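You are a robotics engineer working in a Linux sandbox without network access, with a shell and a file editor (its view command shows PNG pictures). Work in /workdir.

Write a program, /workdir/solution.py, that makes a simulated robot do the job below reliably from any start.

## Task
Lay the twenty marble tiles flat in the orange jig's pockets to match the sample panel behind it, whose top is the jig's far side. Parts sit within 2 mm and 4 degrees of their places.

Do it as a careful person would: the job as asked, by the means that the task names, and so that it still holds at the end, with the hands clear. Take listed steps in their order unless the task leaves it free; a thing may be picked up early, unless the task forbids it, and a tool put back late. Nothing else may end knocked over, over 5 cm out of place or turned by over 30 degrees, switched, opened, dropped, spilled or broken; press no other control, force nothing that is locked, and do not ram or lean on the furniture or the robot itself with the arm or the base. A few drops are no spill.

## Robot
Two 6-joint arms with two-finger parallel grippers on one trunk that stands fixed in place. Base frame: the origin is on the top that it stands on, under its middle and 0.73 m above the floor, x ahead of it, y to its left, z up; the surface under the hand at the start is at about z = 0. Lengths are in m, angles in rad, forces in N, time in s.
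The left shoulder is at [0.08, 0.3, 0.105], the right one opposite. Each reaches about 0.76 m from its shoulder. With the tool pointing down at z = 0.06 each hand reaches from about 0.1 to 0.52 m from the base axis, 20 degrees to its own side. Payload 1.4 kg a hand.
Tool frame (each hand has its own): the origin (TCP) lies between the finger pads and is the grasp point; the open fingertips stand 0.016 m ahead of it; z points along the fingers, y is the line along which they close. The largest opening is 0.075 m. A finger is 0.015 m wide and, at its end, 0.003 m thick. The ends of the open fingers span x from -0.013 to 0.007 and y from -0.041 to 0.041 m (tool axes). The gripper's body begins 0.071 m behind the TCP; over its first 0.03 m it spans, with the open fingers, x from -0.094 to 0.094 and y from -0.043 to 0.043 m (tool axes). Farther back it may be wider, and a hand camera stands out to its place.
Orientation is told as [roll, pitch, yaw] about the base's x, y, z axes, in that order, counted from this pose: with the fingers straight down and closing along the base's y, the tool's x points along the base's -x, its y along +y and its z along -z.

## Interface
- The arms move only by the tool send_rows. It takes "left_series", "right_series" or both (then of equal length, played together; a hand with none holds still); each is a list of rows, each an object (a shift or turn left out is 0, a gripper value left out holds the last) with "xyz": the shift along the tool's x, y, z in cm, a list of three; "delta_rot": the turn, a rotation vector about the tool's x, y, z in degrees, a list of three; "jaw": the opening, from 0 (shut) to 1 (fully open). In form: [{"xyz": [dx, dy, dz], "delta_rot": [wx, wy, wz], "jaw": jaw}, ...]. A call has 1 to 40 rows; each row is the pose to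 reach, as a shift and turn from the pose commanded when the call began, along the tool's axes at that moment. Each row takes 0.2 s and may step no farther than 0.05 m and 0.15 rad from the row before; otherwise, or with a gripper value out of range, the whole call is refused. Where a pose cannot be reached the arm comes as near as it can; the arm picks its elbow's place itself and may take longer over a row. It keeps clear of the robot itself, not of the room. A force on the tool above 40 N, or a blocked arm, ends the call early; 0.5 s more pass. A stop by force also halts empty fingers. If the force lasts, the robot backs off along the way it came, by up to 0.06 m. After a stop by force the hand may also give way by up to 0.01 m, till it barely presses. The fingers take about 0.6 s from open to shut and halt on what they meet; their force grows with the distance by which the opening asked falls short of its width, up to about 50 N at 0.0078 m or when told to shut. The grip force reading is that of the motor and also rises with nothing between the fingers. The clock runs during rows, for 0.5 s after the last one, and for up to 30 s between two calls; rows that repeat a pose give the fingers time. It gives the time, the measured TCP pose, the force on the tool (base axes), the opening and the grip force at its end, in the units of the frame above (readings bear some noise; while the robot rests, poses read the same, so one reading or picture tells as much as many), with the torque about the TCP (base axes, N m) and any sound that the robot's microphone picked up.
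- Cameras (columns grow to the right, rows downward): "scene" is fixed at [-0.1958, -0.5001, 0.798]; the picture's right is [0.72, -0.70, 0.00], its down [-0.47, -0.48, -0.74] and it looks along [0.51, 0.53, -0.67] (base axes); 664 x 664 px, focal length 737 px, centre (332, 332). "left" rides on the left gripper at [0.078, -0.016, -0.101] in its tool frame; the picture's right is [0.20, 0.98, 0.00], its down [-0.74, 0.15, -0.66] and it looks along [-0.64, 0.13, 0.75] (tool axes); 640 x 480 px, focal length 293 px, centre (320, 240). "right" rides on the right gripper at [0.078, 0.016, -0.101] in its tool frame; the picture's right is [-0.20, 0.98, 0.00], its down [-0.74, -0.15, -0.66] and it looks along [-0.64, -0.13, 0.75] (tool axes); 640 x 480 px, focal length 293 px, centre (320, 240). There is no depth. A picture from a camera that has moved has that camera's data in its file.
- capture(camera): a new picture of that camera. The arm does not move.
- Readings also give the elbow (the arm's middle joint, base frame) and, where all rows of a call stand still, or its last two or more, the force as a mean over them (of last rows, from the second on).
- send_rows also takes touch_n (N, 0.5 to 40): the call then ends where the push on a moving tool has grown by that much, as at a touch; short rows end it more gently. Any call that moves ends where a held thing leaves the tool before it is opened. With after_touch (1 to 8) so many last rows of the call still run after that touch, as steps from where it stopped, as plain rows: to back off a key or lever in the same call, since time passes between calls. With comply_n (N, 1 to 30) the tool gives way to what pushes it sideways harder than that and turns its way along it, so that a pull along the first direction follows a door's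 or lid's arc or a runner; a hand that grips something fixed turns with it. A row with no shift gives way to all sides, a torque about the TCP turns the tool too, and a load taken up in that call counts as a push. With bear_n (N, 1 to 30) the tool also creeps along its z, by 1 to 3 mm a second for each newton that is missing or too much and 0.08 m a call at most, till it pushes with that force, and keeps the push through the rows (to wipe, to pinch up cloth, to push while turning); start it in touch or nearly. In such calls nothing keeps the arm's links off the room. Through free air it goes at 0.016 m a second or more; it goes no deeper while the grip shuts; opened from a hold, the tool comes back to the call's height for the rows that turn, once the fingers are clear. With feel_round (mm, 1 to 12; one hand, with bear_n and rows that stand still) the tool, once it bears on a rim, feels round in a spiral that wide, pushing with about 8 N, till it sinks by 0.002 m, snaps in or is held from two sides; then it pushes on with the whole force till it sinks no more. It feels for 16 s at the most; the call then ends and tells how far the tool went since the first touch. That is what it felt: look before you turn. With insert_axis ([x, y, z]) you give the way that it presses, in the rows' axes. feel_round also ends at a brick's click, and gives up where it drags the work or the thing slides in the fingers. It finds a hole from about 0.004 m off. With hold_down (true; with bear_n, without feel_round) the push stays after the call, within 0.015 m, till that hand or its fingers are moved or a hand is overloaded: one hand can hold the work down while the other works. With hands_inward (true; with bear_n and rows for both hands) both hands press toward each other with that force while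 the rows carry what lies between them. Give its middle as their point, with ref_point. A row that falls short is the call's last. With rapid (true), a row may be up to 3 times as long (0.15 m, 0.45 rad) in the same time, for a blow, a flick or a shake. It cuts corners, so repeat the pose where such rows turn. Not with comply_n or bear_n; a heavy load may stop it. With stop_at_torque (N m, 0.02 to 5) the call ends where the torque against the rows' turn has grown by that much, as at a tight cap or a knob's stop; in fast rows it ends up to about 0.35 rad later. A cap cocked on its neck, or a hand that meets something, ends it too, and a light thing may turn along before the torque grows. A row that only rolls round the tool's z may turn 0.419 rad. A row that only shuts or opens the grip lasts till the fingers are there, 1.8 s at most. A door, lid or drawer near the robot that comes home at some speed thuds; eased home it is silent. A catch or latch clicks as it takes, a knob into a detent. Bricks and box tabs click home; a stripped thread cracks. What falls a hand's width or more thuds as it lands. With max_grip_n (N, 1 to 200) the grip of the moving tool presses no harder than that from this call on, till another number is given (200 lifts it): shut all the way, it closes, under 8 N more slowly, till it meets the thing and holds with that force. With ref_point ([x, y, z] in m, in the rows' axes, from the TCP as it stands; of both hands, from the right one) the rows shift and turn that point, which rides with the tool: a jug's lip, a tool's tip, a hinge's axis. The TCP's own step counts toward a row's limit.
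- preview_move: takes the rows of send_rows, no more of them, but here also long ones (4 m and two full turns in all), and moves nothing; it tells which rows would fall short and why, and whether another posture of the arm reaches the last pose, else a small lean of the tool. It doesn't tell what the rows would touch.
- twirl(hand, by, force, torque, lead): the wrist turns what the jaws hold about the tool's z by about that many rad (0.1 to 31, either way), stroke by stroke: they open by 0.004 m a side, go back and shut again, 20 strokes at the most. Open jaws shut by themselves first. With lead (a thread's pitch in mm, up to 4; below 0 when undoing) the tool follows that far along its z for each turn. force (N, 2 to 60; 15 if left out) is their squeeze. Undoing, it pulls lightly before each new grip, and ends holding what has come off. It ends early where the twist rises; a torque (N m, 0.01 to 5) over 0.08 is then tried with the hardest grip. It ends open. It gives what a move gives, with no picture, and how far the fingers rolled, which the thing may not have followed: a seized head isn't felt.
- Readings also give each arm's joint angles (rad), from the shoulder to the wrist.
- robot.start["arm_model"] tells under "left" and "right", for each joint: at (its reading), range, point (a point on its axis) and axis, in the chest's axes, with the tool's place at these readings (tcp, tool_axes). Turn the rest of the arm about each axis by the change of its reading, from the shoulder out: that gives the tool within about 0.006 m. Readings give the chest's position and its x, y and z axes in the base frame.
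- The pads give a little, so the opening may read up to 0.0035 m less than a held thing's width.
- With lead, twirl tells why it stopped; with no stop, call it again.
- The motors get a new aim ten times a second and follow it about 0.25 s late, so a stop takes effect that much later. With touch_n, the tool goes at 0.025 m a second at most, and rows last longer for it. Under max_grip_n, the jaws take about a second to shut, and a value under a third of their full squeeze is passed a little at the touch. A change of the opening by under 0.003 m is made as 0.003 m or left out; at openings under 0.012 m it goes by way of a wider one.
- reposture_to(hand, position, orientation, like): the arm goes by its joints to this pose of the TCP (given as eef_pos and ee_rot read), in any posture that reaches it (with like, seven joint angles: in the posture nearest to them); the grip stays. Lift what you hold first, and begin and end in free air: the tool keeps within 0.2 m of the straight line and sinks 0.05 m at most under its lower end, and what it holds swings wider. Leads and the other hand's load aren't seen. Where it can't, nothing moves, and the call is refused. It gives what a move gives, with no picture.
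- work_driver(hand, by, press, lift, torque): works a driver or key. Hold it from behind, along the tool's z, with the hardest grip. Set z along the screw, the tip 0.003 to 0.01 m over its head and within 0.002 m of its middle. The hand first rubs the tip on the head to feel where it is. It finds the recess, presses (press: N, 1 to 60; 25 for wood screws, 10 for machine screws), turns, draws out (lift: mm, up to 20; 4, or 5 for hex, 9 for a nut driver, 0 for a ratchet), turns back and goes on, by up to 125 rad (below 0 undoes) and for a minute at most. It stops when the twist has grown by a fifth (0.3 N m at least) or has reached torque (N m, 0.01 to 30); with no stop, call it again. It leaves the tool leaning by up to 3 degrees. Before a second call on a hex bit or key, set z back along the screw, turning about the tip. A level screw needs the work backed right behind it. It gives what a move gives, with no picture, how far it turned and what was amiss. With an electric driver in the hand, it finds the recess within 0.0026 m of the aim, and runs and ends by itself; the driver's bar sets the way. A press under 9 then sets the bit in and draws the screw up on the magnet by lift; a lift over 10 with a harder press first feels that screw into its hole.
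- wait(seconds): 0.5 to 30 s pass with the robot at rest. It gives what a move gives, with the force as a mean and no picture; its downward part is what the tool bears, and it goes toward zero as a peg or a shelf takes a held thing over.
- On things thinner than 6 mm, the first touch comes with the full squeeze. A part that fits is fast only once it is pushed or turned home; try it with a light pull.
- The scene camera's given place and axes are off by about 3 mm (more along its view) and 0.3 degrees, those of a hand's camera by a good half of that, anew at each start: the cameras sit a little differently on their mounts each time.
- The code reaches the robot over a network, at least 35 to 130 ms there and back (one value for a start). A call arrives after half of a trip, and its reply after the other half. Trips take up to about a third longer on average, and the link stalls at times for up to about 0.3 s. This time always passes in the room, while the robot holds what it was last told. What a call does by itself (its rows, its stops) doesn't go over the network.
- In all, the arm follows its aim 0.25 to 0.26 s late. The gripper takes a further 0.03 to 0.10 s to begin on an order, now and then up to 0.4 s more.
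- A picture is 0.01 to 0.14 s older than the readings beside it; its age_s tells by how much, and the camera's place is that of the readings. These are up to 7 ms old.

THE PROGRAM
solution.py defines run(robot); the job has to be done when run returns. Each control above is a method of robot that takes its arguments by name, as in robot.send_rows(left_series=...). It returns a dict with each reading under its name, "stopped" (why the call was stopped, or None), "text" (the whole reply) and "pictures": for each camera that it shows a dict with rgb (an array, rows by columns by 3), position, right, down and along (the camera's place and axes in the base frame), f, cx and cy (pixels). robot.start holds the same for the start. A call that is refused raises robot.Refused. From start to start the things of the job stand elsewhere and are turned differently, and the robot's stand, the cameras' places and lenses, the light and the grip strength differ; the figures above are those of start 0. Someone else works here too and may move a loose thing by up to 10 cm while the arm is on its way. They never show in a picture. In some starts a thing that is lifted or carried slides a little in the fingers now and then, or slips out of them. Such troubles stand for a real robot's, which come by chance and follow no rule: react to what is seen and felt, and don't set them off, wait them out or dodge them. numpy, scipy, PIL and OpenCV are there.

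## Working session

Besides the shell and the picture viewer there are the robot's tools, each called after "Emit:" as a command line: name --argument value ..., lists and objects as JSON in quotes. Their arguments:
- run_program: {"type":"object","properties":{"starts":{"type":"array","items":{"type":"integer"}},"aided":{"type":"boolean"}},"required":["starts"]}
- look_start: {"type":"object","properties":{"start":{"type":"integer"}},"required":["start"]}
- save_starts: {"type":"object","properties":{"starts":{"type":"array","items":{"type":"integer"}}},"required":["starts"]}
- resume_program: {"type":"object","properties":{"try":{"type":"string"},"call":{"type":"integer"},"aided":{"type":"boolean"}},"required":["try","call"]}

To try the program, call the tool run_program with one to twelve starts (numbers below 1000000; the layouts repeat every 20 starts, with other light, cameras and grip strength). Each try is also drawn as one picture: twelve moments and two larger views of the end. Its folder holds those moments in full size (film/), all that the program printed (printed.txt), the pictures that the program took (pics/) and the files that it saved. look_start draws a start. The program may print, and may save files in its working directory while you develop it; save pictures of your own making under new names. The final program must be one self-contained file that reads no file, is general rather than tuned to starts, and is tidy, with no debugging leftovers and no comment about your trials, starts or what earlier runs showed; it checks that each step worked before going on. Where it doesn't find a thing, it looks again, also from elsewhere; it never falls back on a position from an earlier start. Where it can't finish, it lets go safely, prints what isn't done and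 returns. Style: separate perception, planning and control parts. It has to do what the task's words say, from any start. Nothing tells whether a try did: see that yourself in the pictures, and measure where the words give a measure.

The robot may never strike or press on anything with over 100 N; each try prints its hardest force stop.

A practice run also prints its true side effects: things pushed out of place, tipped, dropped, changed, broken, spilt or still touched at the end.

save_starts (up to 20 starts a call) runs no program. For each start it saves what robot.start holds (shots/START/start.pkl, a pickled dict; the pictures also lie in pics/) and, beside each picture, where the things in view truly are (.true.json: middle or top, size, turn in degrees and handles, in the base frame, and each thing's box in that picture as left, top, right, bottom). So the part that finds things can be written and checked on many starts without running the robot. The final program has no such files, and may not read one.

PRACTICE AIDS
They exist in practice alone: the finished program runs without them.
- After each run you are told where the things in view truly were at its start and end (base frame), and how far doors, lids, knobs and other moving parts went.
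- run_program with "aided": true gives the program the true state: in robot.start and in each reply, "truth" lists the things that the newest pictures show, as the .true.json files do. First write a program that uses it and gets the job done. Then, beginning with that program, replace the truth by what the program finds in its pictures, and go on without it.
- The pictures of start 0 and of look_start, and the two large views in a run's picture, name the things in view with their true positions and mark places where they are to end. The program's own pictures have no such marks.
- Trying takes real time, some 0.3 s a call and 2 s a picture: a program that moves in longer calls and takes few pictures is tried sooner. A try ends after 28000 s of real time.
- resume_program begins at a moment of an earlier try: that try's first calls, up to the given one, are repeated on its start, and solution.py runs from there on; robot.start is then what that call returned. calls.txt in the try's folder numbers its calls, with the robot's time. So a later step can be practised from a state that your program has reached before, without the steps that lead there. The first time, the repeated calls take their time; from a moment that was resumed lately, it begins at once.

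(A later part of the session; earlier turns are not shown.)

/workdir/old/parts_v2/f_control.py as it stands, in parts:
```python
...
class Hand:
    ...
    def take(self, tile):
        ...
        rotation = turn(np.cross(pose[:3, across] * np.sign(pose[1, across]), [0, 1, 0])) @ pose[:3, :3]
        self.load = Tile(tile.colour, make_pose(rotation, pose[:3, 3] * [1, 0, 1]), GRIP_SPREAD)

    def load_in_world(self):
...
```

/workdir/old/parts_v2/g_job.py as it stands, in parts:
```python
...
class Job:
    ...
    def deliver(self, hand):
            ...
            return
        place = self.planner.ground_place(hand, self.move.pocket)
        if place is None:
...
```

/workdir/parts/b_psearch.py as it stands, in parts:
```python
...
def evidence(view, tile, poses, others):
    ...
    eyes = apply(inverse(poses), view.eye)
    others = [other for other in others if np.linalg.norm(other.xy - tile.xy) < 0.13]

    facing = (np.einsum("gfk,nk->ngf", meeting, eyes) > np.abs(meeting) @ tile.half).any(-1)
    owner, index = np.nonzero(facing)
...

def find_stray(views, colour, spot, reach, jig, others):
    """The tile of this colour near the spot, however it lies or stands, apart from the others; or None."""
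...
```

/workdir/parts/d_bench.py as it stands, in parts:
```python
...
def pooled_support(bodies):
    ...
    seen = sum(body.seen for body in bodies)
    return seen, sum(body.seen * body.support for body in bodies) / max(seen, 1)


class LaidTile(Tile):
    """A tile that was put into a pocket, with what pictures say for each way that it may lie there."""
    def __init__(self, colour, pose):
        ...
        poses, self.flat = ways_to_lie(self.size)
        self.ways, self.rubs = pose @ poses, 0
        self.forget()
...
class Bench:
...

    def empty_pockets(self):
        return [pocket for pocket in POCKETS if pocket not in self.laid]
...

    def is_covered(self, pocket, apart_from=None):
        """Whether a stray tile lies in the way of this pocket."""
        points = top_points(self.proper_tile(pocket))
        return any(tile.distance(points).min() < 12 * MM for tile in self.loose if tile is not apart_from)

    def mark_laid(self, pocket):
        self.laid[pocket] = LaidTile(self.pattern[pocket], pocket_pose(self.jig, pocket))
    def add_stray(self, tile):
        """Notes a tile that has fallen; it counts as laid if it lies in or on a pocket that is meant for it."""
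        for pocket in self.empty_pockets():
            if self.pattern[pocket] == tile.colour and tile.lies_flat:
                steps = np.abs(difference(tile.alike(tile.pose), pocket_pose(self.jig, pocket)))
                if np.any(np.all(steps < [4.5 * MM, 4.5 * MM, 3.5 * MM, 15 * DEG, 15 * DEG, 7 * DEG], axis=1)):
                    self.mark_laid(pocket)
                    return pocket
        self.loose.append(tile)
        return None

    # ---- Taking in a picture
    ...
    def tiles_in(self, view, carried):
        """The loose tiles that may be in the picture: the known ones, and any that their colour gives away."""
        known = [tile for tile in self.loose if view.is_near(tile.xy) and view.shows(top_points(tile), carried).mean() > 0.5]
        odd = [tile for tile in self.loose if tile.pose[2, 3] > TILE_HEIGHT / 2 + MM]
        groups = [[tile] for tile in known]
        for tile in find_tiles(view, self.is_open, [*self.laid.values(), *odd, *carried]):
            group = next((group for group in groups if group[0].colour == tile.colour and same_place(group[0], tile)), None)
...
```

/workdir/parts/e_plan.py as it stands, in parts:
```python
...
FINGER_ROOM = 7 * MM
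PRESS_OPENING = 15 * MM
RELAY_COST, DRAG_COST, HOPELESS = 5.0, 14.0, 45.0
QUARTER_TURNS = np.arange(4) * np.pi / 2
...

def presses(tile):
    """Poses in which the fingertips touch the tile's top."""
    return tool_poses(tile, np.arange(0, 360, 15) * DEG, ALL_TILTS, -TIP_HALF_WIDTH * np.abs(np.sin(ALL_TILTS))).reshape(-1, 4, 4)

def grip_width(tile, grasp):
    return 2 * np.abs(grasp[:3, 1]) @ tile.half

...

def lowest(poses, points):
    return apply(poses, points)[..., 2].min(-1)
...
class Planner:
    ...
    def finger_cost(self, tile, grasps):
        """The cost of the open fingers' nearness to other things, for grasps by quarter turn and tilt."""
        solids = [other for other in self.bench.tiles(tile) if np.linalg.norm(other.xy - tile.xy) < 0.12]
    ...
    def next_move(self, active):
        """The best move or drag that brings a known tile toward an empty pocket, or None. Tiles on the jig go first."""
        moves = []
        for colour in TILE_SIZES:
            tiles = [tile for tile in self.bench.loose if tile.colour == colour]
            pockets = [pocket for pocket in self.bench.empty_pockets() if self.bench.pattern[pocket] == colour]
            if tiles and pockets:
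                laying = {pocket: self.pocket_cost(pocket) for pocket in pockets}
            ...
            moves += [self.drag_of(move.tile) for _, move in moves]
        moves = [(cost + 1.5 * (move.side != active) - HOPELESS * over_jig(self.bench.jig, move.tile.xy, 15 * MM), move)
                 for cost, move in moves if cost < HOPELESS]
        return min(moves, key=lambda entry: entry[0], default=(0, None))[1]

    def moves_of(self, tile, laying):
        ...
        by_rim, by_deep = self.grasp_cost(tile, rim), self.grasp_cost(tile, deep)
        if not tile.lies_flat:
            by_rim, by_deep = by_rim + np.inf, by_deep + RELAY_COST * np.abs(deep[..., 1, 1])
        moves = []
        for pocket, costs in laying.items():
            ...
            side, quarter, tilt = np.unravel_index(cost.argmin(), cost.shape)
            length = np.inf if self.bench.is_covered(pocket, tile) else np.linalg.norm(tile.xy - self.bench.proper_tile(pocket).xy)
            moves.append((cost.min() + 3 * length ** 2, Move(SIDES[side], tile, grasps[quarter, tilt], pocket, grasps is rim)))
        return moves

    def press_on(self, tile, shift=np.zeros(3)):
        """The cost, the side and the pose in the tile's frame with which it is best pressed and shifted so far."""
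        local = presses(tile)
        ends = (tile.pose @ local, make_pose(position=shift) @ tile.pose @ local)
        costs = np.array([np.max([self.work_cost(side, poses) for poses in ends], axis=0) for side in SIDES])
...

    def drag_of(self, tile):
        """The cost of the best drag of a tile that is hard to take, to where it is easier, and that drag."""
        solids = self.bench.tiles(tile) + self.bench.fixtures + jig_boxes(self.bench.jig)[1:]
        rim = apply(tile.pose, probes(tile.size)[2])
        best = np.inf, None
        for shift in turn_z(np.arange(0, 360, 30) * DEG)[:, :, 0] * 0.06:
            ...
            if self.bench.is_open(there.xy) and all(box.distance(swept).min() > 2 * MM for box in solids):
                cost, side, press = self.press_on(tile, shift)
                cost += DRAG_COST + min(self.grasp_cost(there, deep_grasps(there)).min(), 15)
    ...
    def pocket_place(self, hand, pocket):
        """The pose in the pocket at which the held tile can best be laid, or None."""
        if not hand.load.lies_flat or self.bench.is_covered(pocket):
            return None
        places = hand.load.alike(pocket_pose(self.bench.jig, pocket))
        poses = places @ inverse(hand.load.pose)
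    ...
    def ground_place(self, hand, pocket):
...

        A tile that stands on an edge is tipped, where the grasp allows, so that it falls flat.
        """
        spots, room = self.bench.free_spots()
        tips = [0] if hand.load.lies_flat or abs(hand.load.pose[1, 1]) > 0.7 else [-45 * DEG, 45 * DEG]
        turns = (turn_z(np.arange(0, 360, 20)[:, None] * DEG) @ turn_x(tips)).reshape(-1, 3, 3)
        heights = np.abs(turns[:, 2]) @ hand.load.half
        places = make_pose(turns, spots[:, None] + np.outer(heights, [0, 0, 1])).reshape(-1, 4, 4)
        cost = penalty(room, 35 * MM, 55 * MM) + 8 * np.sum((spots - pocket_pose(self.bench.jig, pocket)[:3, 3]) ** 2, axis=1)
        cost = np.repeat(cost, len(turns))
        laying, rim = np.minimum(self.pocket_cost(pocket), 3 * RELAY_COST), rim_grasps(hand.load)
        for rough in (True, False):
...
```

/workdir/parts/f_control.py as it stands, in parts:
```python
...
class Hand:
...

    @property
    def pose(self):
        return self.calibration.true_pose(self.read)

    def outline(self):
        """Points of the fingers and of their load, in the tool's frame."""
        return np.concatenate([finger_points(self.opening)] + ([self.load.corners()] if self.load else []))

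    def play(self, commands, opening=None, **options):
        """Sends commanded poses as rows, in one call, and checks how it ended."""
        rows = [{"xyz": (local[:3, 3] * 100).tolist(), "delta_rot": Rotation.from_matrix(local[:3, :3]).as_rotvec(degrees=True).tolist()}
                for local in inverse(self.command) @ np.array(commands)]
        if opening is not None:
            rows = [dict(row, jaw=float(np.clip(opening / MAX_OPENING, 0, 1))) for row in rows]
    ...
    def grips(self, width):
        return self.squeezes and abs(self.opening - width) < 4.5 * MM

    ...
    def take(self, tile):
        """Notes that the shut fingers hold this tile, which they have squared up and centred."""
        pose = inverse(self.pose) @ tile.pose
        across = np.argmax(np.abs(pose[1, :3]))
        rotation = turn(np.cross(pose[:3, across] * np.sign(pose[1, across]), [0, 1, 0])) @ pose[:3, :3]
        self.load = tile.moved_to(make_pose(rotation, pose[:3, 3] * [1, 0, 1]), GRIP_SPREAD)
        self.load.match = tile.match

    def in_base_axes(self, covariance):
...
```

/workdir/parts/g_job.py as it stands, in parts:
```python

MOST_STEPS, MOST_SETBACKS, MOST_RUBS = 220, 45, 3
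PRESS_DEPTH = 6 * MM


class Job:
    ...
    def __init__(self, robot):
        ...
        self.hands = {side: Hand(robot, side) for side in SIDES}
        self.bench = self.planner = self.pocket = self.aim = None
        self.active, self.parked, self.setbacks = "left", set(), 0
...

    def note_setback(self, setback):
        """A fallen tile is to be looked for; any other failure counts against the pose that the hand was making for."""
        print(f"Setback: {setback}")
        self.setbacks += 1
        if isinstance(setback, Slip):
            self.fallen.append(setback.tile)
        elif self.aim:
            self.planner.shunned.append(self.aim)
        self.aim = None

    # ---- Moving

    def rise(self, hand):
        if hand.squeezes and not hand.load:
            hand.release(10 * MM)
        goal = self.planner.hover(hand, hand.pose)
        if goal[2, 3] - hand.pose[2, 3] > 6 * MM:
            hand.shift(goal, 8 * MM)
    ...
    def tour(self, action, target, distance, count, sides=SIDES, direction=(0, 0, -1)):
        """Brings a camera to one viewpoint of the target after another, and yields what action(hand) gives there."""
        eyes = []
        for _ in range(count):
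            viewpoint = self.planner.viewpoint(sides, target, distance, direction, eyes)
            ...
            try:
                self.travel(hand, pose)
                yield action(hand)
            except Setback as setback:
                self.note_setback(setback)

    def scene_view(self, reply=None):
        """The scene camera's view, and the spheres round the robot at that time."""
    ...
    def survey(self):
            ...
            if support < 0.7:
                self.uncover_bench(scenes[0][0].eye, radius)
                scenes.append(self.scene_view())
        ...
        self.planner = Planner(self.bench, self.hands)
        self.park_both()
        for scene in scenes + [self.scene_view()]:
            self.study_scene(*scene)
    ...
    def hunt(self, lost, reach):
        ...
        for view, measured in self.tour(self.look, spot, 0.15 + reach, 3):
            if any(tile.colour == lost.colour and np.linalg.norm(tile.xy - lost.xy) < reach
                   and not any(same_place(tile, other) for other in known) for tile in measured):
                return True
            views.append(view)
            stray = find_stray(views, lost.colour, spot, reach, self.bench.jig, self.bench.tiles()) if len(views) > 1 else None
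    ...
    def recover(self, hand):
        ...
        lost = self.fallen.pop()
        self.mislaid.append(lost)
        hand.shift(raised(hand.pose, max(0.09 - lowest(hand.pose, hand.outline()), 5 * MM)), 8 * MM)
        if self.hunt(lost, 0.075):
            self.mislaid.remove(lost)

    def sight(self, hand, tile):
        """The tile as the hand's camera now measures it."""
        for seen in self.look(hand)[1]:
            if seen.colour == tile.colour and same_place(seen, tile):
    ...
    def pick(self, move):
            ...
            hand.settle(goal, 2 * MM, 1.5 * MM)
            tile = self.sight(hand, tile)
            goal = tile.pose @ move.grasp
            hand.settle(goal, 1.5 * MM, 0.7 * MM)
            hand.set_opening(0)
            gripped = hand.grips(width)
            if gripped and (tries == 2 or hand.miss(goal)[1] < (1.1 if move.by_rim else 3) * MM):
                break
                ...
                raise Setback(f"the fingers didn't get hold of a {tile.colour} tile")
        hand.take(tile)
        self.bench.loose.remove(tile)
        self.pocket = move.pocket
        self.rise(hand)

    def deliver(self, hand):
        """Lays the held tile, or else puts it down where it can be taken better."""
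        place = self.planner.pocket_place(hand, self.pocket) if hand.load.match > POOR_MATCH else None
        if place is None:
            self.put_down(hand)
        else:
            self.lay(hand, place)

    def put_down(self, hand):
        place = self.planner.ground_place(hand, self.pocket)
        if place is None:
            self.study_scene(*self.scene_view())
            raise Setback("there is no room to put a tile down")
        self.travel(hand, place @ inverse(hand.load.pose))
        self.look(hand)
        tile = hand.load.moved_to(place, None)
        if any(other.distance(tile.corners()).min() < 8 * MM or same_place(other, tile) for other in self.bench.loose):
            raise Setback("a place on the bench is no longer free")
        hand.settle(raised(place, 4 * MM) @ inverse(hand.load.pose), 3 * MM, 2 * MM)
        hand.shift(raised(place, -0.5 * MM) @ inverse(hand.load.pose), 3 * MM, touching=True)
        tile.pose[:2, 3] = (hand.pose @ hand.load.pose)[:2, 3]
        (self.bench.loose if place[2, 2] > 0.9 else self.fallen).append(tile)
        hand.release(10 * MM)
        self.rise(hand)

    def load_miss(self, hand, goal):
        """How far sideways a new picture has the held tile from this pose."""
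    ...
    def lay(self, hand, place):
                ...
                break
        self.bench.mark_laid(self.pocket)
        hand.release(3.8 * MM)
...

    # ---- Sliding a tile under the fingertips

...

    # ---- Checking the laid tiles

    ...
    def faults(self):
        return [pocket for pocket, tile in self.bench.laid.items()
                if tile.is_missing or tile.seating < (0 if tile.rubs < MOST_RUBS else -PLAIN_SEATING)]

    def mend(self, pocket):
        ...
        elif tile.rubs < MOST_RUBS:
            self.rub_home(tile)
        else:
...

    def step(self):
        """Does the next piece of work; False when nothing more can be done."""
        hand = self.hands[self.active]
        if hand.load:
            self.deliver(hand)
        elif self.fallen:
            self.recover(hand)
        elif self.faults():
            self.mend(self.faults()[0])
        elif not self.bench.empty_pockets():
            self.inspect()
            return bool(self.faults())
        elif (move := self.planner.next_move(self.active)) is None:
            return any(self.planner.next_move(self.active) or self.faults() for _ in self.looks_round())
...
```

```bash
cd /workdir; mkdir -p old/p12 && cp parts/*.py old/p12/; cat > ed1.py <<'EOF'
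from sub import sub
sub('a_head.py',
'''    @property
    def symmetry(self):''',
'''    @property
    def is_stray(self):
        """Whether it lies otherwise than flat on the bench."""
        return self.pose[2, 3] > TILE_HEIGHT / 2 + MM

    def face_up(self):
        """The same tile with its size in the usual order, and its upper broad face as its top."""
        length, _, normal = self.pose[:3, np.argsort(-self.half, kind="stable")].T
        normal = np.copysign(1, normal[2]) * normal
        return Tile(self.colour, make_pose(np.c_[length, np.cross(normal, length), normal], self.pose[:3, 3]))

    @property
    def symmetry(self):''')

sub('d_bench.py',
'''        self.ways, self.rubs = pose @ poses, 0''','''        self.ways, self.nips = pose @ poses, []''',
'''        for pocket in self.empty_pockets():
            if self.pattern[pocket] == tile.colour and tile.lies_flat:''',
'''        for other in self.laid.values():
            if np.linalg.norm(other.xy - tile.xy) < 0.07:
                other.forget()
        for pocket in self.empty_pockets():
            if self.pattern[pocket] == tile.colour and tile.lies_flat:''',
'''                    self.mark_laid(pocket)
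                    return pocket
        self.loose.append(tile)
        return None
''','''                    return self.mark_laid(pocket)
        self.loose.append(tile)
''',
'''        known = [tile for tile in self.loose if view.is_near(tile.xy) and view.shows(top_points(tile), carried).mean() > 0.5]
        odd = [tile for tile in self.loose if tile.pose[2, 3] > TILE_HEIGHT / 2 + MM]
        groups = [[tile] for tile in known]
        for tile in find_tiles(view, self.is_open, [*self.laid.values(), *odd, *carried]):''',
'''        groups = [[tile] for tile in self.loose
                  if not tile.is_stray and view.is_near(tile.xy) and view.shows(top_points(tile), carried).mean() > 0.5]
        for tile in find_tiles(view, self.is_open, [*self.laid.values(), *self.strays(), *carried]):''',
'''    def empty_pockets(self):''',
'''    def strays(self):
        return [tile for tile in self.loose if tile.is_stray]

    def empty_pockets(self):''',
'''    def is_covered(self, pocket, apart_from=None):''','''    def is_covered(self, pocket):''',
'''for tile in self.loose if tile is not apart_from)

    def mark''','''for tile in self.strays())

    def mark''')

sub('e_plan.py',
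'''PRESS_OPENING = 15 * MM
''','',
'''def presses(tile):''',
'''def level_grasps(tile):
    """Grasps that close level on a tile that lies anyhow, by heading and then by place, depth and tilt."""
    axes = [axis for axis, length in zip(tile.pose[:3, :3].T, tile.size) if length > TILE_HEIGHT and abs(axis[2]) < 0.72]
    headings = make_pose(turn_z(np.add.outer([np.arctan2(y, x) for x, y, _ in axes], QUARTER_TURNS[1::2]).ravel()), [*tile.xy, 0])
    tips = list(itertools.product(np.arange(-15, 16, 5) * MM, [0], tile.corners()[:, 2].max() - np.arange(3, 22, 1.5) * MM))
    tools = make_pose(turn_y(SMALL_TILTS[::2]) @ TOOL_DOWN, np.array(tips)[:, None]) @ make_pose(position=(0, 0, -TIP))
    return inverse(tile.pose) @ headings[:, None] @ tools.reshape(-1, 4, 4)


def hold_cost(tile, grasps):
    """The cost of pads that cover little of the tile, meet it askew or off its middle, or can't put it down flat."""
    pad = np.array(list(itertools.product((-4 * MM, 0, 4 * MM), (-1, 1), TIP - np.arange(0.5, 8) * MM)))
    inside = np.array([tile.distance(apply(tile.pose @ turned, pad * [1, grip_width(tile, turned[0]) / 2 - 5 * MM, 1])) < 0
                       for turned in grasps])
    cover = np.minimum(inside[..., pad[:, 1] < 0].mean(-1), inside[..., pad[:, 1] > 0].mean(-1))
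    skew, slant = np.arccos(np.clip([np.abs(grasps[..., :3, 1]).max(-1), np.abs(grasps[..., tile.half.argmin(), 2])], 0, 1))
    offset = np.linalg.norm(apply(tile.pose @ grasps, [0, 0, TIP])[..., :2] - tile.xy, axis=-1)
    return 3 * penalty(cover, 0.25, 0.9) + (skew / (10 * DEG)) ** 2 + (slant / (30 * DEG)) ** 2 + (offset / (10 * MM)) ** 2


def nips(tile):
    """Poses in which the closing fingertips pass just over a laid tile's top."""
    return tool_poses(tile, QUARTER_TURNS, ALL_TILTS, -1.3 * MM - TIP_HALF_WIDTH * np.abs(np.sin(ALL_TILTS)))


def presses(tile):''',
'''-TIP_HALF_WIDTH * np.abs(np.sin(ALL_TILTS))).reshape(-1, 4, 4)''','''-TIP_HALF_WIDTH * np.abs(np.sin(ALL_TILTS)))''',
'''    return 2 * np.abs(grasp[:3, 1]) @ tile.half''','''    return tile.size[np.abs(grasp[:3, 1]).argmax()]''',
'''for grasps by quarter turn and tilt."""''','''for grasps that are grouped by heading."""''',
'''        """The best move or drag that brings a known tile toward an empty pocket, or None. Tiles on the jig go first."""
        moves = []
        for colour in TILE_SIZES:
            tiles = [tile for tile in self.bench.loose if tile.colour == colour]
            pockets = [pocket for pocket in self.bench.empty_pockets() if self.bench.pattern[pocket] == colour]
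''','''        """The best move or drag that brings a tile from the bench toward an empty pocket, or None."""
        moves, free = [], [pocket for pocket in self.bench.empty_pockets() if not self.bench.is_covered(pocket)]
        for colour in TILE_SIZES:
            tiles = [tile for tile in self.bench.loose if tile.colour == colour and not tile.is_stray]
            pockets = [pocket for pocket in free if self.bench.pattern[pocket] == colour]
''',
'''        moves = [(cost + 1.5 * (move.side != active) - HOPELESS * over_jig(self.bench.jig, move.tile.xy, 15 * MM), move)
                 for cost, move in moves if cost < HOPELESS]
        return min(moves, key=lambda entry: entry[0], default=(0, None))[1]
''','''        return cheapest((cost + 1.5 * (move.side != active), move) for cost, move in moves if move)
''',
'''        if not tile.lies_flat:
            by_rim, by_deep = by_rim + np.inf, by_deep + RELAY_COST * np.abs(deep[..., 1, 1])
''','',
'''            length = np.inf if self.bench.is_covered(pocket, tile) else np.linalg.norm(tile.xy - self.bench.proper_tile(pocket).xy)
''','''            length = np.linalg.norm(tile.xy - self.bench.proper_tile(pocket).xy)
''',
'''    def press_on(self, tile, shift=np.zeros(3)):
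        """The cost, the side and the pose in the tile's frame with which it is best pressed and shifted so far."""
        local = presses(tile)
''','''    def next_rescue(self):
        """The best move that takes up a stray tile, the upper ones first, or None."""
        moves = []
        for tile in self.bench.strays():
            grasps = level_grasps(tile)
            cost = self.grasp_cost(tile, grasps) + hold_cost(tile, grasps)
            side, heading, best = np.unravel_index(cost.argmin(), cost.shape)
            pockets = [pocket for pocket in self.bench.empty_pockets() + POCKETS if self.bench.pattern[pocket] == tile.colour]
            moves.append((cost.min() - tile.pose[2, 3] / MM, Move(SIDES[side], tile, grasps[heading, best], pockets[0], False)))
        return cheapest(moves)

    def best_touch(self, tile, local, shift=np.zeros(3)):
        """Of these poses in the tile's frame, the best to touch it in and shift it so far: its cost, the side and the pose."""
        local = local.reshape(-1, 4, 4)
''',
'''    def drag_of(self, tile):
        """The cost of the best drag of a tile that is hard to take, to where it is easier, and that drag."""
''','''    def drag_of(self, tile):
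        """The cost of the best drag of a tile that is hard to take, to where it is easier, and that drag."""
        if self.grasp_cost(tile, deep_grasps(tile)).min() < DRAG_COST - RELAY_COST:
            return np.inf, None
''',
'''self.press_on(tile, shift)''','''self.best_touch(tile, presses(tile), shift)''',
'''        if not hand.load.lies_flat or self.bench.is_covered(pocket):
            return None
''','',
'''        A tile that stands on an edge is tipped, where the grasp allows, so that it falls flat.
        """
        spots, room = self.bench.free_spots()
        tips = [0] if hand.load.lies_flat or abs(hand.load.pose[1, 1]) > 0.7 else [-45 * DEG, 45 * DEG]
        turns = (turn_z(np.arange(0, 360, 20)[:, None] * DEG) @ turn_x(tips)).reshape(-1, 3, 3)
''','''        A tile that is held on its edge is tipped so far that it falls flat.
        """
        spots, room = self.bench.free_spots()
        tips = turn(np.outer([0, -44, 44, -136, 136], hand.load.pose[1, :3]) * DEG)
        upright = -tips[:, 2] @ hand.load.pose[2, :3] > np.cos(np.array([46, 52, 52, 52, 52]) * DEG)
        tips = tips[:1] if upright[0] else tips[upright]
        turns = (turn_z(np.arange(0, 360, 20)[:, None] * DEG) @ tips).reshape(-1, 3, 3)
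''',
'''def lowest(poses, points):''','''def cheapest(choices):
    """Of pairs of a cost and a choice, the cheapest choice that isn't hopeless, or None."""
    return min((pair for pair in choices if pair[0] < HOPELESS), key=lambda pair: pair[0], default=(0, None))[1]


def lowest(poses, points):''')

sub('f_control.py',
'''        return self.squeezes and abs(self.opening - width) < 4.5 * MM''','''        return self.squeezes and self.opening > width - 4.5 * MM''',
'''        pose = inverse(self.pose) @ tile.pose
        across''','''        pose = inverse(self.pose) @ tile.face_up().pose
        across''',
'''        self.load = tile.moved_to(make_pose(rotation, pose[:3, 3] * [1, 0, 1]), GRIP_SPREAD)
        self.load.match = tile.match
''','''        self.load = Tile(tile.colour, make_pose(rotation, pose[:3, 3] * [1, 0, 1]), GRIP_SPREAD)
''')

sub('g_job.py',
'''MOST_STEPS, MOST_SETBACKS, MOST_RUBS = 220, 45, 3
PRESS_DEPTH = 6 * MM
''','''MOST_STEPS, MOST_SETBACKS, MOST_NIPS = 220, 45, 4
PRESS_OPENING, PRESS_DEPTH = 15 * MM, 10 * MM
''',
'''self.bench = self.planner = self.pocket = self.aim = None''','''self.bench = self.planner = self.move = self.aim = None''',
'''    def note_setback(self, setback):
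        """A fallen tile is to be looked for; any other failure counts against the pose that the hand was making for."""
        print(f"Setback: {setback}")
        self.setbacks += 1
        if isinstance(setback, Slip):
            self.fallen.append(setback.tile)
        elif self.aim:
            self.planner.shunned.append(self.aim)
        self.aim = None
''','''    def attempt(self, action, *arguments):
        """What the action gives, or None after a setback.

        A fallen tile is to be looked for; any other failure counts against the pose that the hand was making for.
        """
        try:
            return action(*arguments)
        except Setback as setback:
            print(f"Setback: {setback}")
            self.setbacks += 1
            if isinstance(setback, Slip):
                self.fallen.append(setback.tile)
            elif self.aim:
                self.planner.shunned.append(self.aim)
            self.aim = None
''',
'''    def rise(self, hand):
        if hand.squeezes and not hand.load:
            hand.release(10 * MM)
        goal = self.planner.hover(hand, hand.pose)
''','''    def rise(self, hand, extra=0.0):
        if hand.squeezes and not hand.load:
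            hand.release(10 * MM)
        goal = raised(self.planner.hover(hand, hand.pose), extra)
''',
'''        eyes = []
        for _ in range(count):''','''        def visit(hand, pose):
            self.travel(hand, pose)
            return action(hand)

        eyes = []
        for _ in range(count):''',
'''            try:
                self.travel(hand, pose)
                yield action(hand)
            except Setback as setback:
                self.note_setback(setback)
''','''            if outcome := self.attempt(visit, hand, pose):
                yield outcome
''',
'''        self.mislaid.append(lost)
        hand.shift(raised(hand.pose, max(0.09 - lowest(hand.pose, hand.outline()), 5 * MM)), 8 * MM)
        if self.hunt(lost, 0.075):
            self.mislaid.remove(lost)

    def sight(self, hand, tile):
        """The tile as the hand's camera now measures it."""
''','''        self.attempt(self.rise, hand, 0.05)
        if not (self.hunt(lost, 0.075) or self.hunt(lost, 0.13)):
            self.mislaid.append(lost)

    def sight(self, hand, tile, must_show=True):
        """The tile as the hand's camera now measures it."""
''',
'''                return seen
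        self.bench.loose''','''                return seen
        if not must_show and tile in self.bench.loose:
            return tile
        self.bench.loose''',
'''            tile = self.sight(hand, tile)
            goal''','''            tile = self.sight(hand, tile, must_show=False)
            goal''',
'''            gripped = hand.grips(width)
''','''            gripped = hand.grips(width) and hand.opening < width + 4.5 * MM
''',
'''        hand.take(tile)
        self.bench.loose.remove(tile)
        self.pocket = move.pocket
        self.rise(hand)

    def deliver(self, hand):
        """Lays the held tile, or else puts it down where it can be taken better."""
        place = self.planner.pocket_place(hand, self.pocket) if hand.load.match > POOR_MATCH else None
''','''        self.bench.loose.remove(tile)
        self.lift(hand, tile, move)

    def rescue(self, move):
        """Takes up a stray tile; should that fail, it has to be found anew."""
        hand, width, goal = self.hands[move.side], grip_width(move.tile, move.grasp), move.tile.pose @ move.grasp
        self.travel(hand, goal, width + 2 * FINGER_ROOM)
        self.look(hand)
        if move.tile not in self.bench.loose:
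            raise Slip(move.tile)
        self.bench.loose.remove(move.tile)
        self.fallen.append(move.tile)
        hand.settle(raised(goal, 22 * MM), 2 * MM, 8 * MM)
        hand.settle(goal, 1.5 * MM, 1 * MM)
        hand.set_opening(0)
        if not hand.grips(width):
            raise Setback(f"the fingers didn't get hold of a stray {move.tile.colour} tile")
        self.fallen.pop()
        self.lift(hand, move.tile, move)

    def lift(self, hand, tile, move):
        hand.take(tile)
        self.move = move
        self.rise(hand)

    def deliver(self, hand):
        """Tries once to lay the held tile; else puts it down where it can be taken better."""
        place = self.planner.pocket_place(hand, self.move.pocket) if self.move.by_rim else None
        self.move = self.move._replace(by_rim=False)
''',
'''self.planner.ground_place(hand, self.pocket)''','''self.planner.ground_place(hand, self.move.pocket)''',
'''        (self.bench.loose if place[2, 2] > 0.9 else self.fallen).append(tile)''',
'''        (self.fallen if self.move.tile.is_stray else self.bench.loose).append(tile)''',
'''self.bench.mark_laid(self.pocket)''','''self.bench.mark_laid(self.move.pocket)''')
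s=open('parts/g_job.py').read()
a,b=s.index('    # ---- Sliding a tile'),s.index('    # ---- Checking the laid')
s=s[:a]+'''    # ---- Shifting a tile with the fingertips

    def drag(self, drag):
        """Presses the fingertips on a tile's top and slides it along the bench."""
        hand = self.hands[drag.side]
        self.travel(hand, drag.tile.pose @ drag.press)
        tile = self.sight(hand, drag.tile)
        hand.set_opening(PRESS_OPENING)
        hand.settle(raised(tile.pose @ drag.press, 5 * MM), 2 * MM, 2 * MM)
        pressed, slide = raised(tile.pose @ drag.press, -PRESS_DEPTH), make_pose(position=np.linspace(0, drag.shift, 13))
        hand.move([*paced([hand.pose, pressed], 3 * MM), *slide @ pressed], touching=True)
        tile.pose = slide[-1] @ tile.pose
        self.leave_tile(hand)

    def nip_home(self, tile):
        """Closes the fingertips just over the laid tiles; that pushes one that hangs on a rib into its pocket."""
        rise = np.abs((inverse(tile.pose) @ tile.likeliest)[2, :2]) * tile.half[:2]
        lengthwise = not tile.nips[-1] if tile.nips else bool(rise[0] > rise[1] + 0.5 * MM)
        tile.nips.append(lengthwise)
        cost, side, nip = self.planner.best_touch(tile, nips(tile)[int(lengthwise)::2])
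        if not np.isfinite(cost):
            raise Setback(f"a {tile.colour} tile in the jig is out of reach")
        hand, width, goal = self.hands[side], grip_width(tile, nip), tile.pose @ nip
        self.travel(hand, goal, width + 2 * FINGER_ROOM)
        for height in (9 * MM, 0):
            self.look(hand)
            hand.settle(raised(goal, height), 0.8 * MM + height / 6, 0.8 * MM + height / 4)
        hand.set_opening(width - 7 * MM)
        hand.set_opening(width + FINGER_ROOM)
        tile.forget()
        self.leave_tile(hand)

'''+s[b:]
a,b=s.index('    def step(self):'),s.index('    def undone')
s=s[:a]+'''    def step(self):
        """Does the next piece of work; False when nothing more can be done."""
        hand = self.hands[self.active]
        if hand.load:
            self.deliver(hand)
        elif self.fallen:
            self.recover(hand)
        elif move := self.planner.next_rescue():
            self.rescue(move)
        elif self.faults():
            self.mend(self.faults()[0])
        elif not self.bench.empty_pockets():
            self.inspect()
            return bool(self.faults())
        elif (move := self.planner.next_move(self.active)) is None:
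            return any(self.planner.next_move(self.active) or self.planner.next_rescue() or self.faults() for _ in self.looks_round())
        elif isinstance(move, Drag):
            self.drag(move)
        else:
            self.pick(move)
        return True

    def work(self):
        self.survey()
        for _ in range(MOST_STEPS):
            if self.setbacks > MOST_SETBACKS or self.attempt(self.step) is False:
                return

    def finish(self):
        """Puts down what is still held and takes both hands out of the way."""
        hand = self.hands[self.active]
        for _ in range(4 if self.planner else 0):
            if hand.load:
                self.attempt(self.put_down, hand)
            if not hand.load:
                self.attempt(self.park_both)

'''+s[b:]
s=s.replace('tile.rubs < MOST_RUBS','len(tile.nips) < MOST_NIPS').replace('self.rub_home','self.nip_home')
open('parts/g_job.py','w').write(s)
sub('z_dev.py',
"round(np.arccos(-m.grasp[2, 2]) / DEG)","round(np.arccos(min(1, -m.grasp[2, 2])) / DEG)",
"round(np.arccos(-d.press[2, 2]) / DEG)","round(np.arccos(min(1, -d.press[2, 2])) / DEG)",
"_wrap(Job, 'rub_home', lambda j, t: _say('RUB'","_wrap(Job, 'rescue', lambda j, m: _say('RESCUE', m.side, _tile(m.tile), 'w', round(grip_width(m.tile, m.grasp) / MM), 'tip', (apply(m.tile.pose @ m.grasp, [0, 0, TIP]) / MM).round().tolist(), 'tilt', round(np.arccos(min(1, -(m.tile.pose @ m.grasp)[2, 2])) / DEG)))\n_wrap(Job, 'nip_home', lambda j, t: _say('NIP', t.nips",
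"_say('  rubbed %.1f' % t.seating,","_say('  nipped %.1f' % t.seating, t.nips,",
"_run = run\n","""class _Cap(Exception): pass
def _cap(j):
    if _D['rec'].t > _D.get('cap', 1700): _say('CAP'); j.setbacks = 999
_wrap(Job, 'step', None, lambda j, c, r: _cap(j))
_run = run
""")
s=open('parts/z_dev.py').read().replace('j.pocket','j.move.pocket'); open('parts/z_dev.py','w').write(s)
EOF
python ed1.py && cat t19.py && time python t19.py 6 19 3
```

```text
# offline planner test on scene pictures
from dev import *
J=pickle.load(open('v/jigs.pkl','rb'))
class R: pass
PAT=dict(zip(POCKETS,[dict(w='white',g='green',r='red',y='yellow')[c] for c in 'wwwwrggggyggggywwwwr']))
for s in (map(int,sys.argv[1:]) if sys.argv[1:] else range(20)):
    r=R(); r.start=start(s); job=Job(r); b=job.bench=Bench(J[s]); pl=job.planner=Planner(b,job.hands)
    t0=time.time(); job.study_scene(*job.scene_view(r.start)); n0=len(b.loose); t1=time.time()-t0
    T=[]
    for f in glob.glob(f'shots/{s}/pics/000_*.true.json'):
        for x in json.load(open(f))['things']:
            c=x['name'].split()[0]
            if c in TILE_SIZES and not any(np.linalg.norm(t.xy-x['centre'][:2])<.01 for t in T): T.append(Tile(c,make_pose(turn_z(x['yaw']*DEG),[*x['centre'][:2],.0075])))
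    extra=[t for t in b.loose if not any(same_place(t,u) for u in T)]
    b.loose=T+extra; b.pattern=PAT; b.bare=b.open.copy(); n=len(b.loose)
    out=[];act='left';bad=[];t0=time.time()
    def go(h,goal):
        o=job.hands[other_side(h.side)]; o.read=pl.parking[o.side]; o.calibration.read=o.read; o.calibration.PLAY=0
        rt=pl.route(h,pl.hover(h,goal))
        if rt is None: bad.append('noroute')
        elif len(rt)>30: bad.append(len(rt))
        h.read=pl.hover(h,goal); h.calibration.read=h.read
    for i in range(40):
        m=pl.next_move(act)
        if m is None: break
        if isinstance(m,Drag):
            out.append(f'<drag {m.side[0]} {round(np.arccos(-m.press[2,2])/DEG)} {m.shift}>'); m.tile.pose=make_pose(position=m.shift)@m.tile.pose; continue
        act=m.side; h=job.hands[act]; h.opening=grip_width(m.tile,m.grasp); go(h,m.tile.pose@m.grasp)
        h.load=Tile(m.tile.colour,inverse(m.grasp)); b.loose.remove(m.tile); tilt=round(np.arccos(-m.grasp[2,2])/DEG)
        c=pl.work_cost(act,(m.tile.pose@m.grasp)[None])[0]-(tilt/17)**2
        p=pl.pocket_place(h,m.pocket)
        if p is not None: b.mark_laid(m.pocket); out.append(f'{act[0]}{tilt or ""}'+('!' if c>1.5 else ''))
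        else:
            p=pl.ground_place(h,m.pocket); out.append(f'[{act[0].upper()}{tilt}'+('!' if c>1.5 else '')+']')
            if p is None: out.append('NOROOM'); break
            b.loose.append(Tile(m.tile.colour,p))
        go(h,p@inverse(h.load.pose)); h.load=None
    print(s,'scene',n0,round(t1,1),'known',n,'laid',len(b.laid),' '.join(out),bad,'left',[(t.colour,t.xy.round(3).tolist(),round(yaw_of(t.pose)/DEG)) for t in b.loose],'park',[round(joint_angles(S,pl.parking[S])[0]/DEG) for S in SIDES],round(time.time()-t0),flush=True)
6 scene 13 1.6 known 18 laid 18 l l l l l l l l l5 r r r r10 r5 r5 l10! [R30!] r5 <drag l 40 [-0.05  0.03  0.  ]> [L30] l [60, 60, 60, 60, 60] left [] park [30, -70] 13
19 scene 17 2.5 known 19 laid 19 l l l l l l l l l5 l l5 l l5 r5 r5 r10 r15 l20 [L40!] l [60, 60] left [] park [50, -70] 12
3 scene 14 1.7 known 18 laid 18 l l l l l l l l l l5 l l5 r r r r5 r10 r10 [60] left [] park [30, -70] 8
real	0m39.318s
user	0m38.717s
sys	0m1.120s
```

```bash
cd /workdir; cat > ed2.py <<'EOF'
from sub import sub
sub('e_plan.py',
'''        upright = -tips[:, 2] @ hand.load.pose[2, :3] > np.cos(np.array([46, 52, 52, 52, 52]) * DEG)
        tips = tips[:1] if upright[0] else tips[upright]
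        turns = (turn_z(np.arange(0, 360, 20)[:, None] * DEG) @ tips).reshape(-1, 3, 3)
''','''        tilts = np.arccos(np.clip(-tips[:, 2] @ hand.load.pose[2, :3], -1, 1))
        turns = (turn_z(np.arange(0, 360, 20)[:, None] * DEG) @ tips[tilts <= min(tilts[0], 52 * DEG)]).reshape(-1, 3, 3)
''',
'''        cost = np.repeat(cost, len(turns))
''','''        cost = np.add.outer(cost, 12 * (turns[:, 2, 2] < 0.99)).ravel()
''')
sub('g_job.py',
'''        if move.tile not in self.bench.loose:
            raise Slip(move.tile)
        self.bench.loose.remove(move.tile)
        self.fallen.append(move.tile)
''','''        self.fallen.append(move.tile)
        if move.tile not in self.bench.loose:
            raise Setback(f"a stray {move.tile.colour} tile isn't where it was")
        self.bench.loose.remove(move.tile)
''',
'''self.fallen if self.move.tile.is_stray else''','''self.fallen if self.move.tile.is_stray or place[2, 2] < 0.99 else''',
'''                self.uncover_bench(scenes[0][0].eye, radius)''','''                self.attempt(self.uncover_bench, scenes[0][0].eye, radius)''',
'''        self.park_both()
        for scene in''','''        self.attempt(self.park_both)
        for scene in''',
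'''            if any(tile.colour == lost.colour and np.linalg.norm(tile.xy - lost.xy) < reach
                   and not any(same_place(tile, other) for other in known) for tile in measured):
                return True
''','''            new = [tile for tile in measured if tile.colour == lost.colour and not any(same_place(tile, other) for other in known)]
            if any(np.linalg.norm(tile.xy - lost.xy) < reach or not self.bench.lacks(lost.colour) for tile in new):
                return True
''')
EOF
python ed2.py
cat > t31.py <<'EOF'
# stray test set
from dev import *
CASES=[('12:6',(60,62),'green',(.282,.072)),('12:6',(152,154),'white',(.355,.116)),('12:6',(168,170),'white',(.357,.117)),('12:6',(351,353),'green',(.294,.079)),
('12:6',(505,507),'white',(.261,-.005)),('12:6',(644,646),'green',(.374,-.023)),('12:6',(793,795),'white',(.266,.022)),('12:6',(907,909),'green',(.265,.116)),
('12:6',(1479,1481),'green',(.38,-.039)),('12:6',(1527,1529),'green',(.371,-.023)),('12:6',(1551,1553),'green',(.359,.022))]
def case(c):
    views=[]
    for n in c[1]:
        b,v,h,s,cam=restore(c[0],n); v.pose=s['pose']; views.append(v)
    return b,views
if __name__=='__main__':
  for c in CASES:
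    b,views=case(c); print(c,len(b.laid),[(t.colour,t.pose[:3,3].round(3).tolist()) for t in b.strays()])
    for x in {json.dumps(x) for n in c[1] for x in truths(c[0],n)}:
        x=json.loads(x); z=x['centre'][2]
        if z>.009 and (x['tilt']>0 or abs(z-.0155)>.001): print('    ',x['name'],x['centre'],x['yaw'],x['tilt'])
EOF
python t31.py;  grep -n "HUNT\|hunted\|stray\|FORCED DROP\|slipped" runs/012_start19/printed.txt | grep -v "^[0-9]*:Setback" | head -40
```

```text
('12:6', (60, 62), 'green', (0.282, 0.072)) 1 []
     green marble tile [0.292, 0.082, 0.021] -172.0 0
('12:6', (152, 154), 'white', (0.355, 0.116)) 1 [('green', [0.283, 0.071, 0.018])]
     white marble tile [0.364, 0.109, 0.021] 121.0 0
     green marble tile [0.291, 0.065, 0.018] -179.0 5
('12:6', (168, 170), 'white', (0.357, 0.117)) 1 [('green', [0.283, 0.071, 0.018])]
     green marble tile [0.291, 0.065, 0.018] -179.0 5
     white marble tile [0.364, 0.11, 0.018] 89.0 12
('12:6', (351, 353), 'green', (0.294, 0.079)) 5 []
     green marble tile [0.3, 0.075, 0.031] -160.0 0
('12:6', (505, 507), 'white', (0.261, -0.005)) 8 []
     green marble tile [0.303, 0.056, 0.031] -176.0 0
     white marble tile [0.235, 0.004, 0.011] -89.0 20
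('12:6', (644, 646), 'green', (0.374, -0.023)) 11 []
     green marble tile [0.379, -0.029, 0.019] 10.0 11
     green marble tile [0.303, 0.057, 0.031] -176.0 0
('12:6', (793, 795), 'white', (0.266, 0.022)) 12 []
     green marble tile [0.3, 0.081, 0.031] -162.0 0
     green marble tile [0.378, -0.028, 0.018] 1.0 12
('12:6', (907, 909), 'green', (0.265, 0.116)) 14 []
     green marble tile [0.319, 0.129, 0.019] 176.0 15
     green marble tile [0.31, 0.062, 0.031] 166.0 0
     green marble tile [0.378, -0.028, 0.018] 1.0 12
     green marble tile [0.281, 0.114, 0.025] 122.0 39
('12:6', (1479, 1481), 'green', (0.38, -0.039)) 18 []
     green marble tile [0.374, -0.053, 0.015] -13.0 26
     green marble tile [0.319, 0.13, 0.018] 176.0 12
('12:6', (1527, 1529), 'green', (0.371, -0.023)) 19 []
     green marble tile [0.319, 0.13, 0.018] 176.0 12
('12:6', (1551, 1553), 'green', (0.359, 0.022)) 19 []
     green marble tile [0.319, 0.13, 0.018] 176.0 12
111:[166 286s]   FORCED DROP 0 0 0
112:[168 288s] SETBACK a white tile slipped out of the fingers
114:[169 290s] HUNT white [57, 27, 15] [0.365, 0.209, 0.045] yaw 90 tilt 0 0.075
117:[173 298s]    stray 2 ('white [57, 27, 15] [0.365, 0.21, 0.018] yaw 92 tilt 5', np.float64(0.72)) cpu 25.9
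118:[173 298s]   hunted True
215:[324 574s]   FORCED DROP 12 9 20
216:[326 576s] SETBACK a green tile slipped out of the fingers
294:[493 848s]   FORCED DROP -20 14 40
295:[495 852s] SETBACK a white tile slipped out of the fingers
297:[496 854s] HUNT white [57, 27, 15] [0.301, 0.146, 0.051] yaw 40 tilt 0 0.075
300:[500 869s]    stray 2 ('white [57, 27, 15] [0.307, 0.133, 0.021] yaw 6 tilt 2', np.float64(0.7)) cpu 35.4
301:[500 869s]   hunted True
375:[643 1146s]   FORCED DROP 6 -5 10
376:[645 1148s] SETBACK a white tile slipped out of the fingers
378:[646 1150s] HUNT white [57, 27, 15] [0.28, 0.112, 0.051] yaw 100 tilt 0 0.075
381:[648 1157s]   hunted True
```

```bash
cd /workdir; cat > ed3.py <<'EOF'
from sub import sub
s=open('parts/b_psearch.py').read()
a,b=s.index('def find_stray('),s.index('def match_jig(')
s=s[:a]+'''def beyond_known(view, colour, jig, tiles):
    """A copy of the view in which the known things' edges and colours speak for nothing else.

    Where their edges show as they should, that speaks against anything lying on them.
    """
    lines, alike = np.zeros((2, *view.clear.shape), np.float32)

    def draw(segments):
        cv2.polylines(lines, list(np.round(np.clip(view.project(segments), -2000, 2000)).astype(np.int32)), False, 1, 1)

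    draw(apply(jig, RIBS.reshape(-1, 3)).reshape(-1, 2, 3))
    for tile in sorted(tiles, key=lambda tile: -tile.distance(view.eye)):
        stretches, meeting, _, _ = probes(tile.size)
        outline = silhouette(view, tile, 1)
        lines[outline], alike[outline] = 0, tile.colour == colour
        facing = (meeting @ apply(inverse(tile.pose), view.eye) > np.abs(meeting) @ tile.half).any(-1)
        draw(apply(tile.pose[None], stretches[facing]))
    strength = cv2.dilate(np.sqrt(np.sum(np.square(view.slopes), axis=(0, 3))), np.ones((3, 3)))
    shown = cv2.GaussianBlur(lines * (ramp(strength, 0.4, 0.8) - 0.5), (0, 0), 4)
    rest = copy.copy(view)
    rest.slopes = [image * (1 - 0.6 * cv2.dilate(lines, np.ones((5, 5))))[..., None] for image in view.slopes]
    rest.colours = {colour: np.minimum(view.colours[colour], 1 - 0.5 * alike) - SHOWN * shown}
    return rest


SHOWN = 10


def find_stray(views, colour, spot, reach, jig, others):
    """The tile of this colour near the spot, however it lies or stands, apart from the others; or None."""
    views = [beyond_known(view, colour, jig, others) for view in views]
    ticks = np.arange(-reach, reach, 1.8 * MM)
    middles = spot[:2] + np.array([offset for offset in itertools.product(ticks, ticks) if np.hypot(*offset) < reach])
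    patch = np.array(list(itertools.product((-7 * MM, 0, 7 * MM), (-7 * MM, 0, 7 * MM), [0])))
    likely = np.zeros(len(middles))
    for height in np.arange(12, 46, 4) * MM:
        pixels = [view.project(np.insert(middles, 2, height, axis=1)[:, None] + patch) for view in views]
        clear = np.array([view.is_clear(spots) for view, spots in zip(views, pixels)])
        alike = np.array([sample(view.colours[colour], spots) for view, spots in zip(views, pixels)])
        likely = np.maximum(likely, np.sum(alike * clear, axis=(0, 2)) / np.maximum(clear.sum((0, 2)), 12))
    middles = middles[np.argsort(-likely)[:min(np.sum(likely > 0.4), 500)]]
    if len(middles) == 0:
        return None
    length, width, thickness = TILE_SIZES[colour]
    found = []
    for size in {(length, width, thickness), (length, thickness, width), (width, thickness, length)}:
        tile = Tile(colour, np.eye(4), None, size)

        def merit(poses):
            return sum(evidence(view, tile, poses, others)[0] for view in views)

        starts = []
        for yaw in np.arange(0, tile.symmetry, 5 * DEG):
            poses = resting_poses(size, jig, others, np.insert(middles, 2, yaw, axis=1))
            starts.append(poses[np.argsort(-merit(poses))[:10]])
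        pose, score = best_pose(merit, np.concatenate(starts), spread(*[1.2 * MM] * 3, 3 * DEG, 3 * DEG, 2 * DEG), 6)
        found.append((score, tile.moved_to(pose, None)))
    tile = max(found, key=lambda entry: entry[0])[1]
    tile.match = match_of(views, tile, others)
    return tile


'''+s[b:]
open('parts/b_psearch.py','w').write(s)
sub('b_psearch.py',
'''    others = [other for other in others if np.linalg.norm(other.xy - tile.xy) < 0.13]

    facing''','''    others = [other for other in others if other.distance(poses[::len(poses) // 40 + 1, :3, 3]).min() < 0.06]

    facing''')
EOF
python ed3.py
cat > t32.py <<'EOF'
from t31 import *
ims=[]
for i in map(int,sys.argv[1:]):
    c=CASES[i]; b,views=case(c)
    for v in views:
        r=beyond_known(v,c[2],b.jig,b.tiles())
        p=v.project(np.r_[c[3],.02]).astype(int); x0=int(np.clip(p[0]-160,0,320)); y0=int(np.clip(p[1]-120,0,120))
        L=r.colours[c[2]]; S=np.sqrt(np.sum(np.square(r.slopes),axis=(0,3)))
        for im in (canvas(v),cv2.applyColorMap(np.clip(L*170+42,0,255).astype('u1'),cv2.COLORMAP_JET),cv2.cvtColor(np.clip(S*255,0,255).astype('u1'),cv2.COLOR_GRAY2BGR)):
            ims.append(cv2.resize(im[y0:y0+240,x0:x0+320],None,fx=1.5,fy=1.5))
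sheet(ims,3)
EOF
python t32.py 3 9
```

```text
Traceback (most recent call last):
  File "/workdir/ed3.py", line 3, in <module>
    a,b=s.index('def find_stray('),s.index('def match_jig(')
                                   ~~~~~~~^^^^^^^^^^^^^^^^^^
ValueError: substring not found
Traceback (most recent call last):
  File "/workdir/t32.py", line 6, in <module>
    r=beyond_known(v,c[2],b.jig,b.tiles())
      ^^^^^^^^^^^^
NameError: name 'beyond_known' is not defined
```

```bash
cd /workdir; sed -i "s/a,b=s.index('def find_stray('),s.index('def match_jig(')/a,b=s.index('def find_stray('),len(s)/" ed3.py; python ed3.py; python t32.py 3 9; tail -c 200 parts/b_psearch.py | cat -A | tail -4; head -3 parts/b_qjig.py | cat -A
```

```text
    tile.match = match_of(views, tile, others)$
    return tile$
$
$
$
$
def match_jig(view, middle, reach, yaws):$
```

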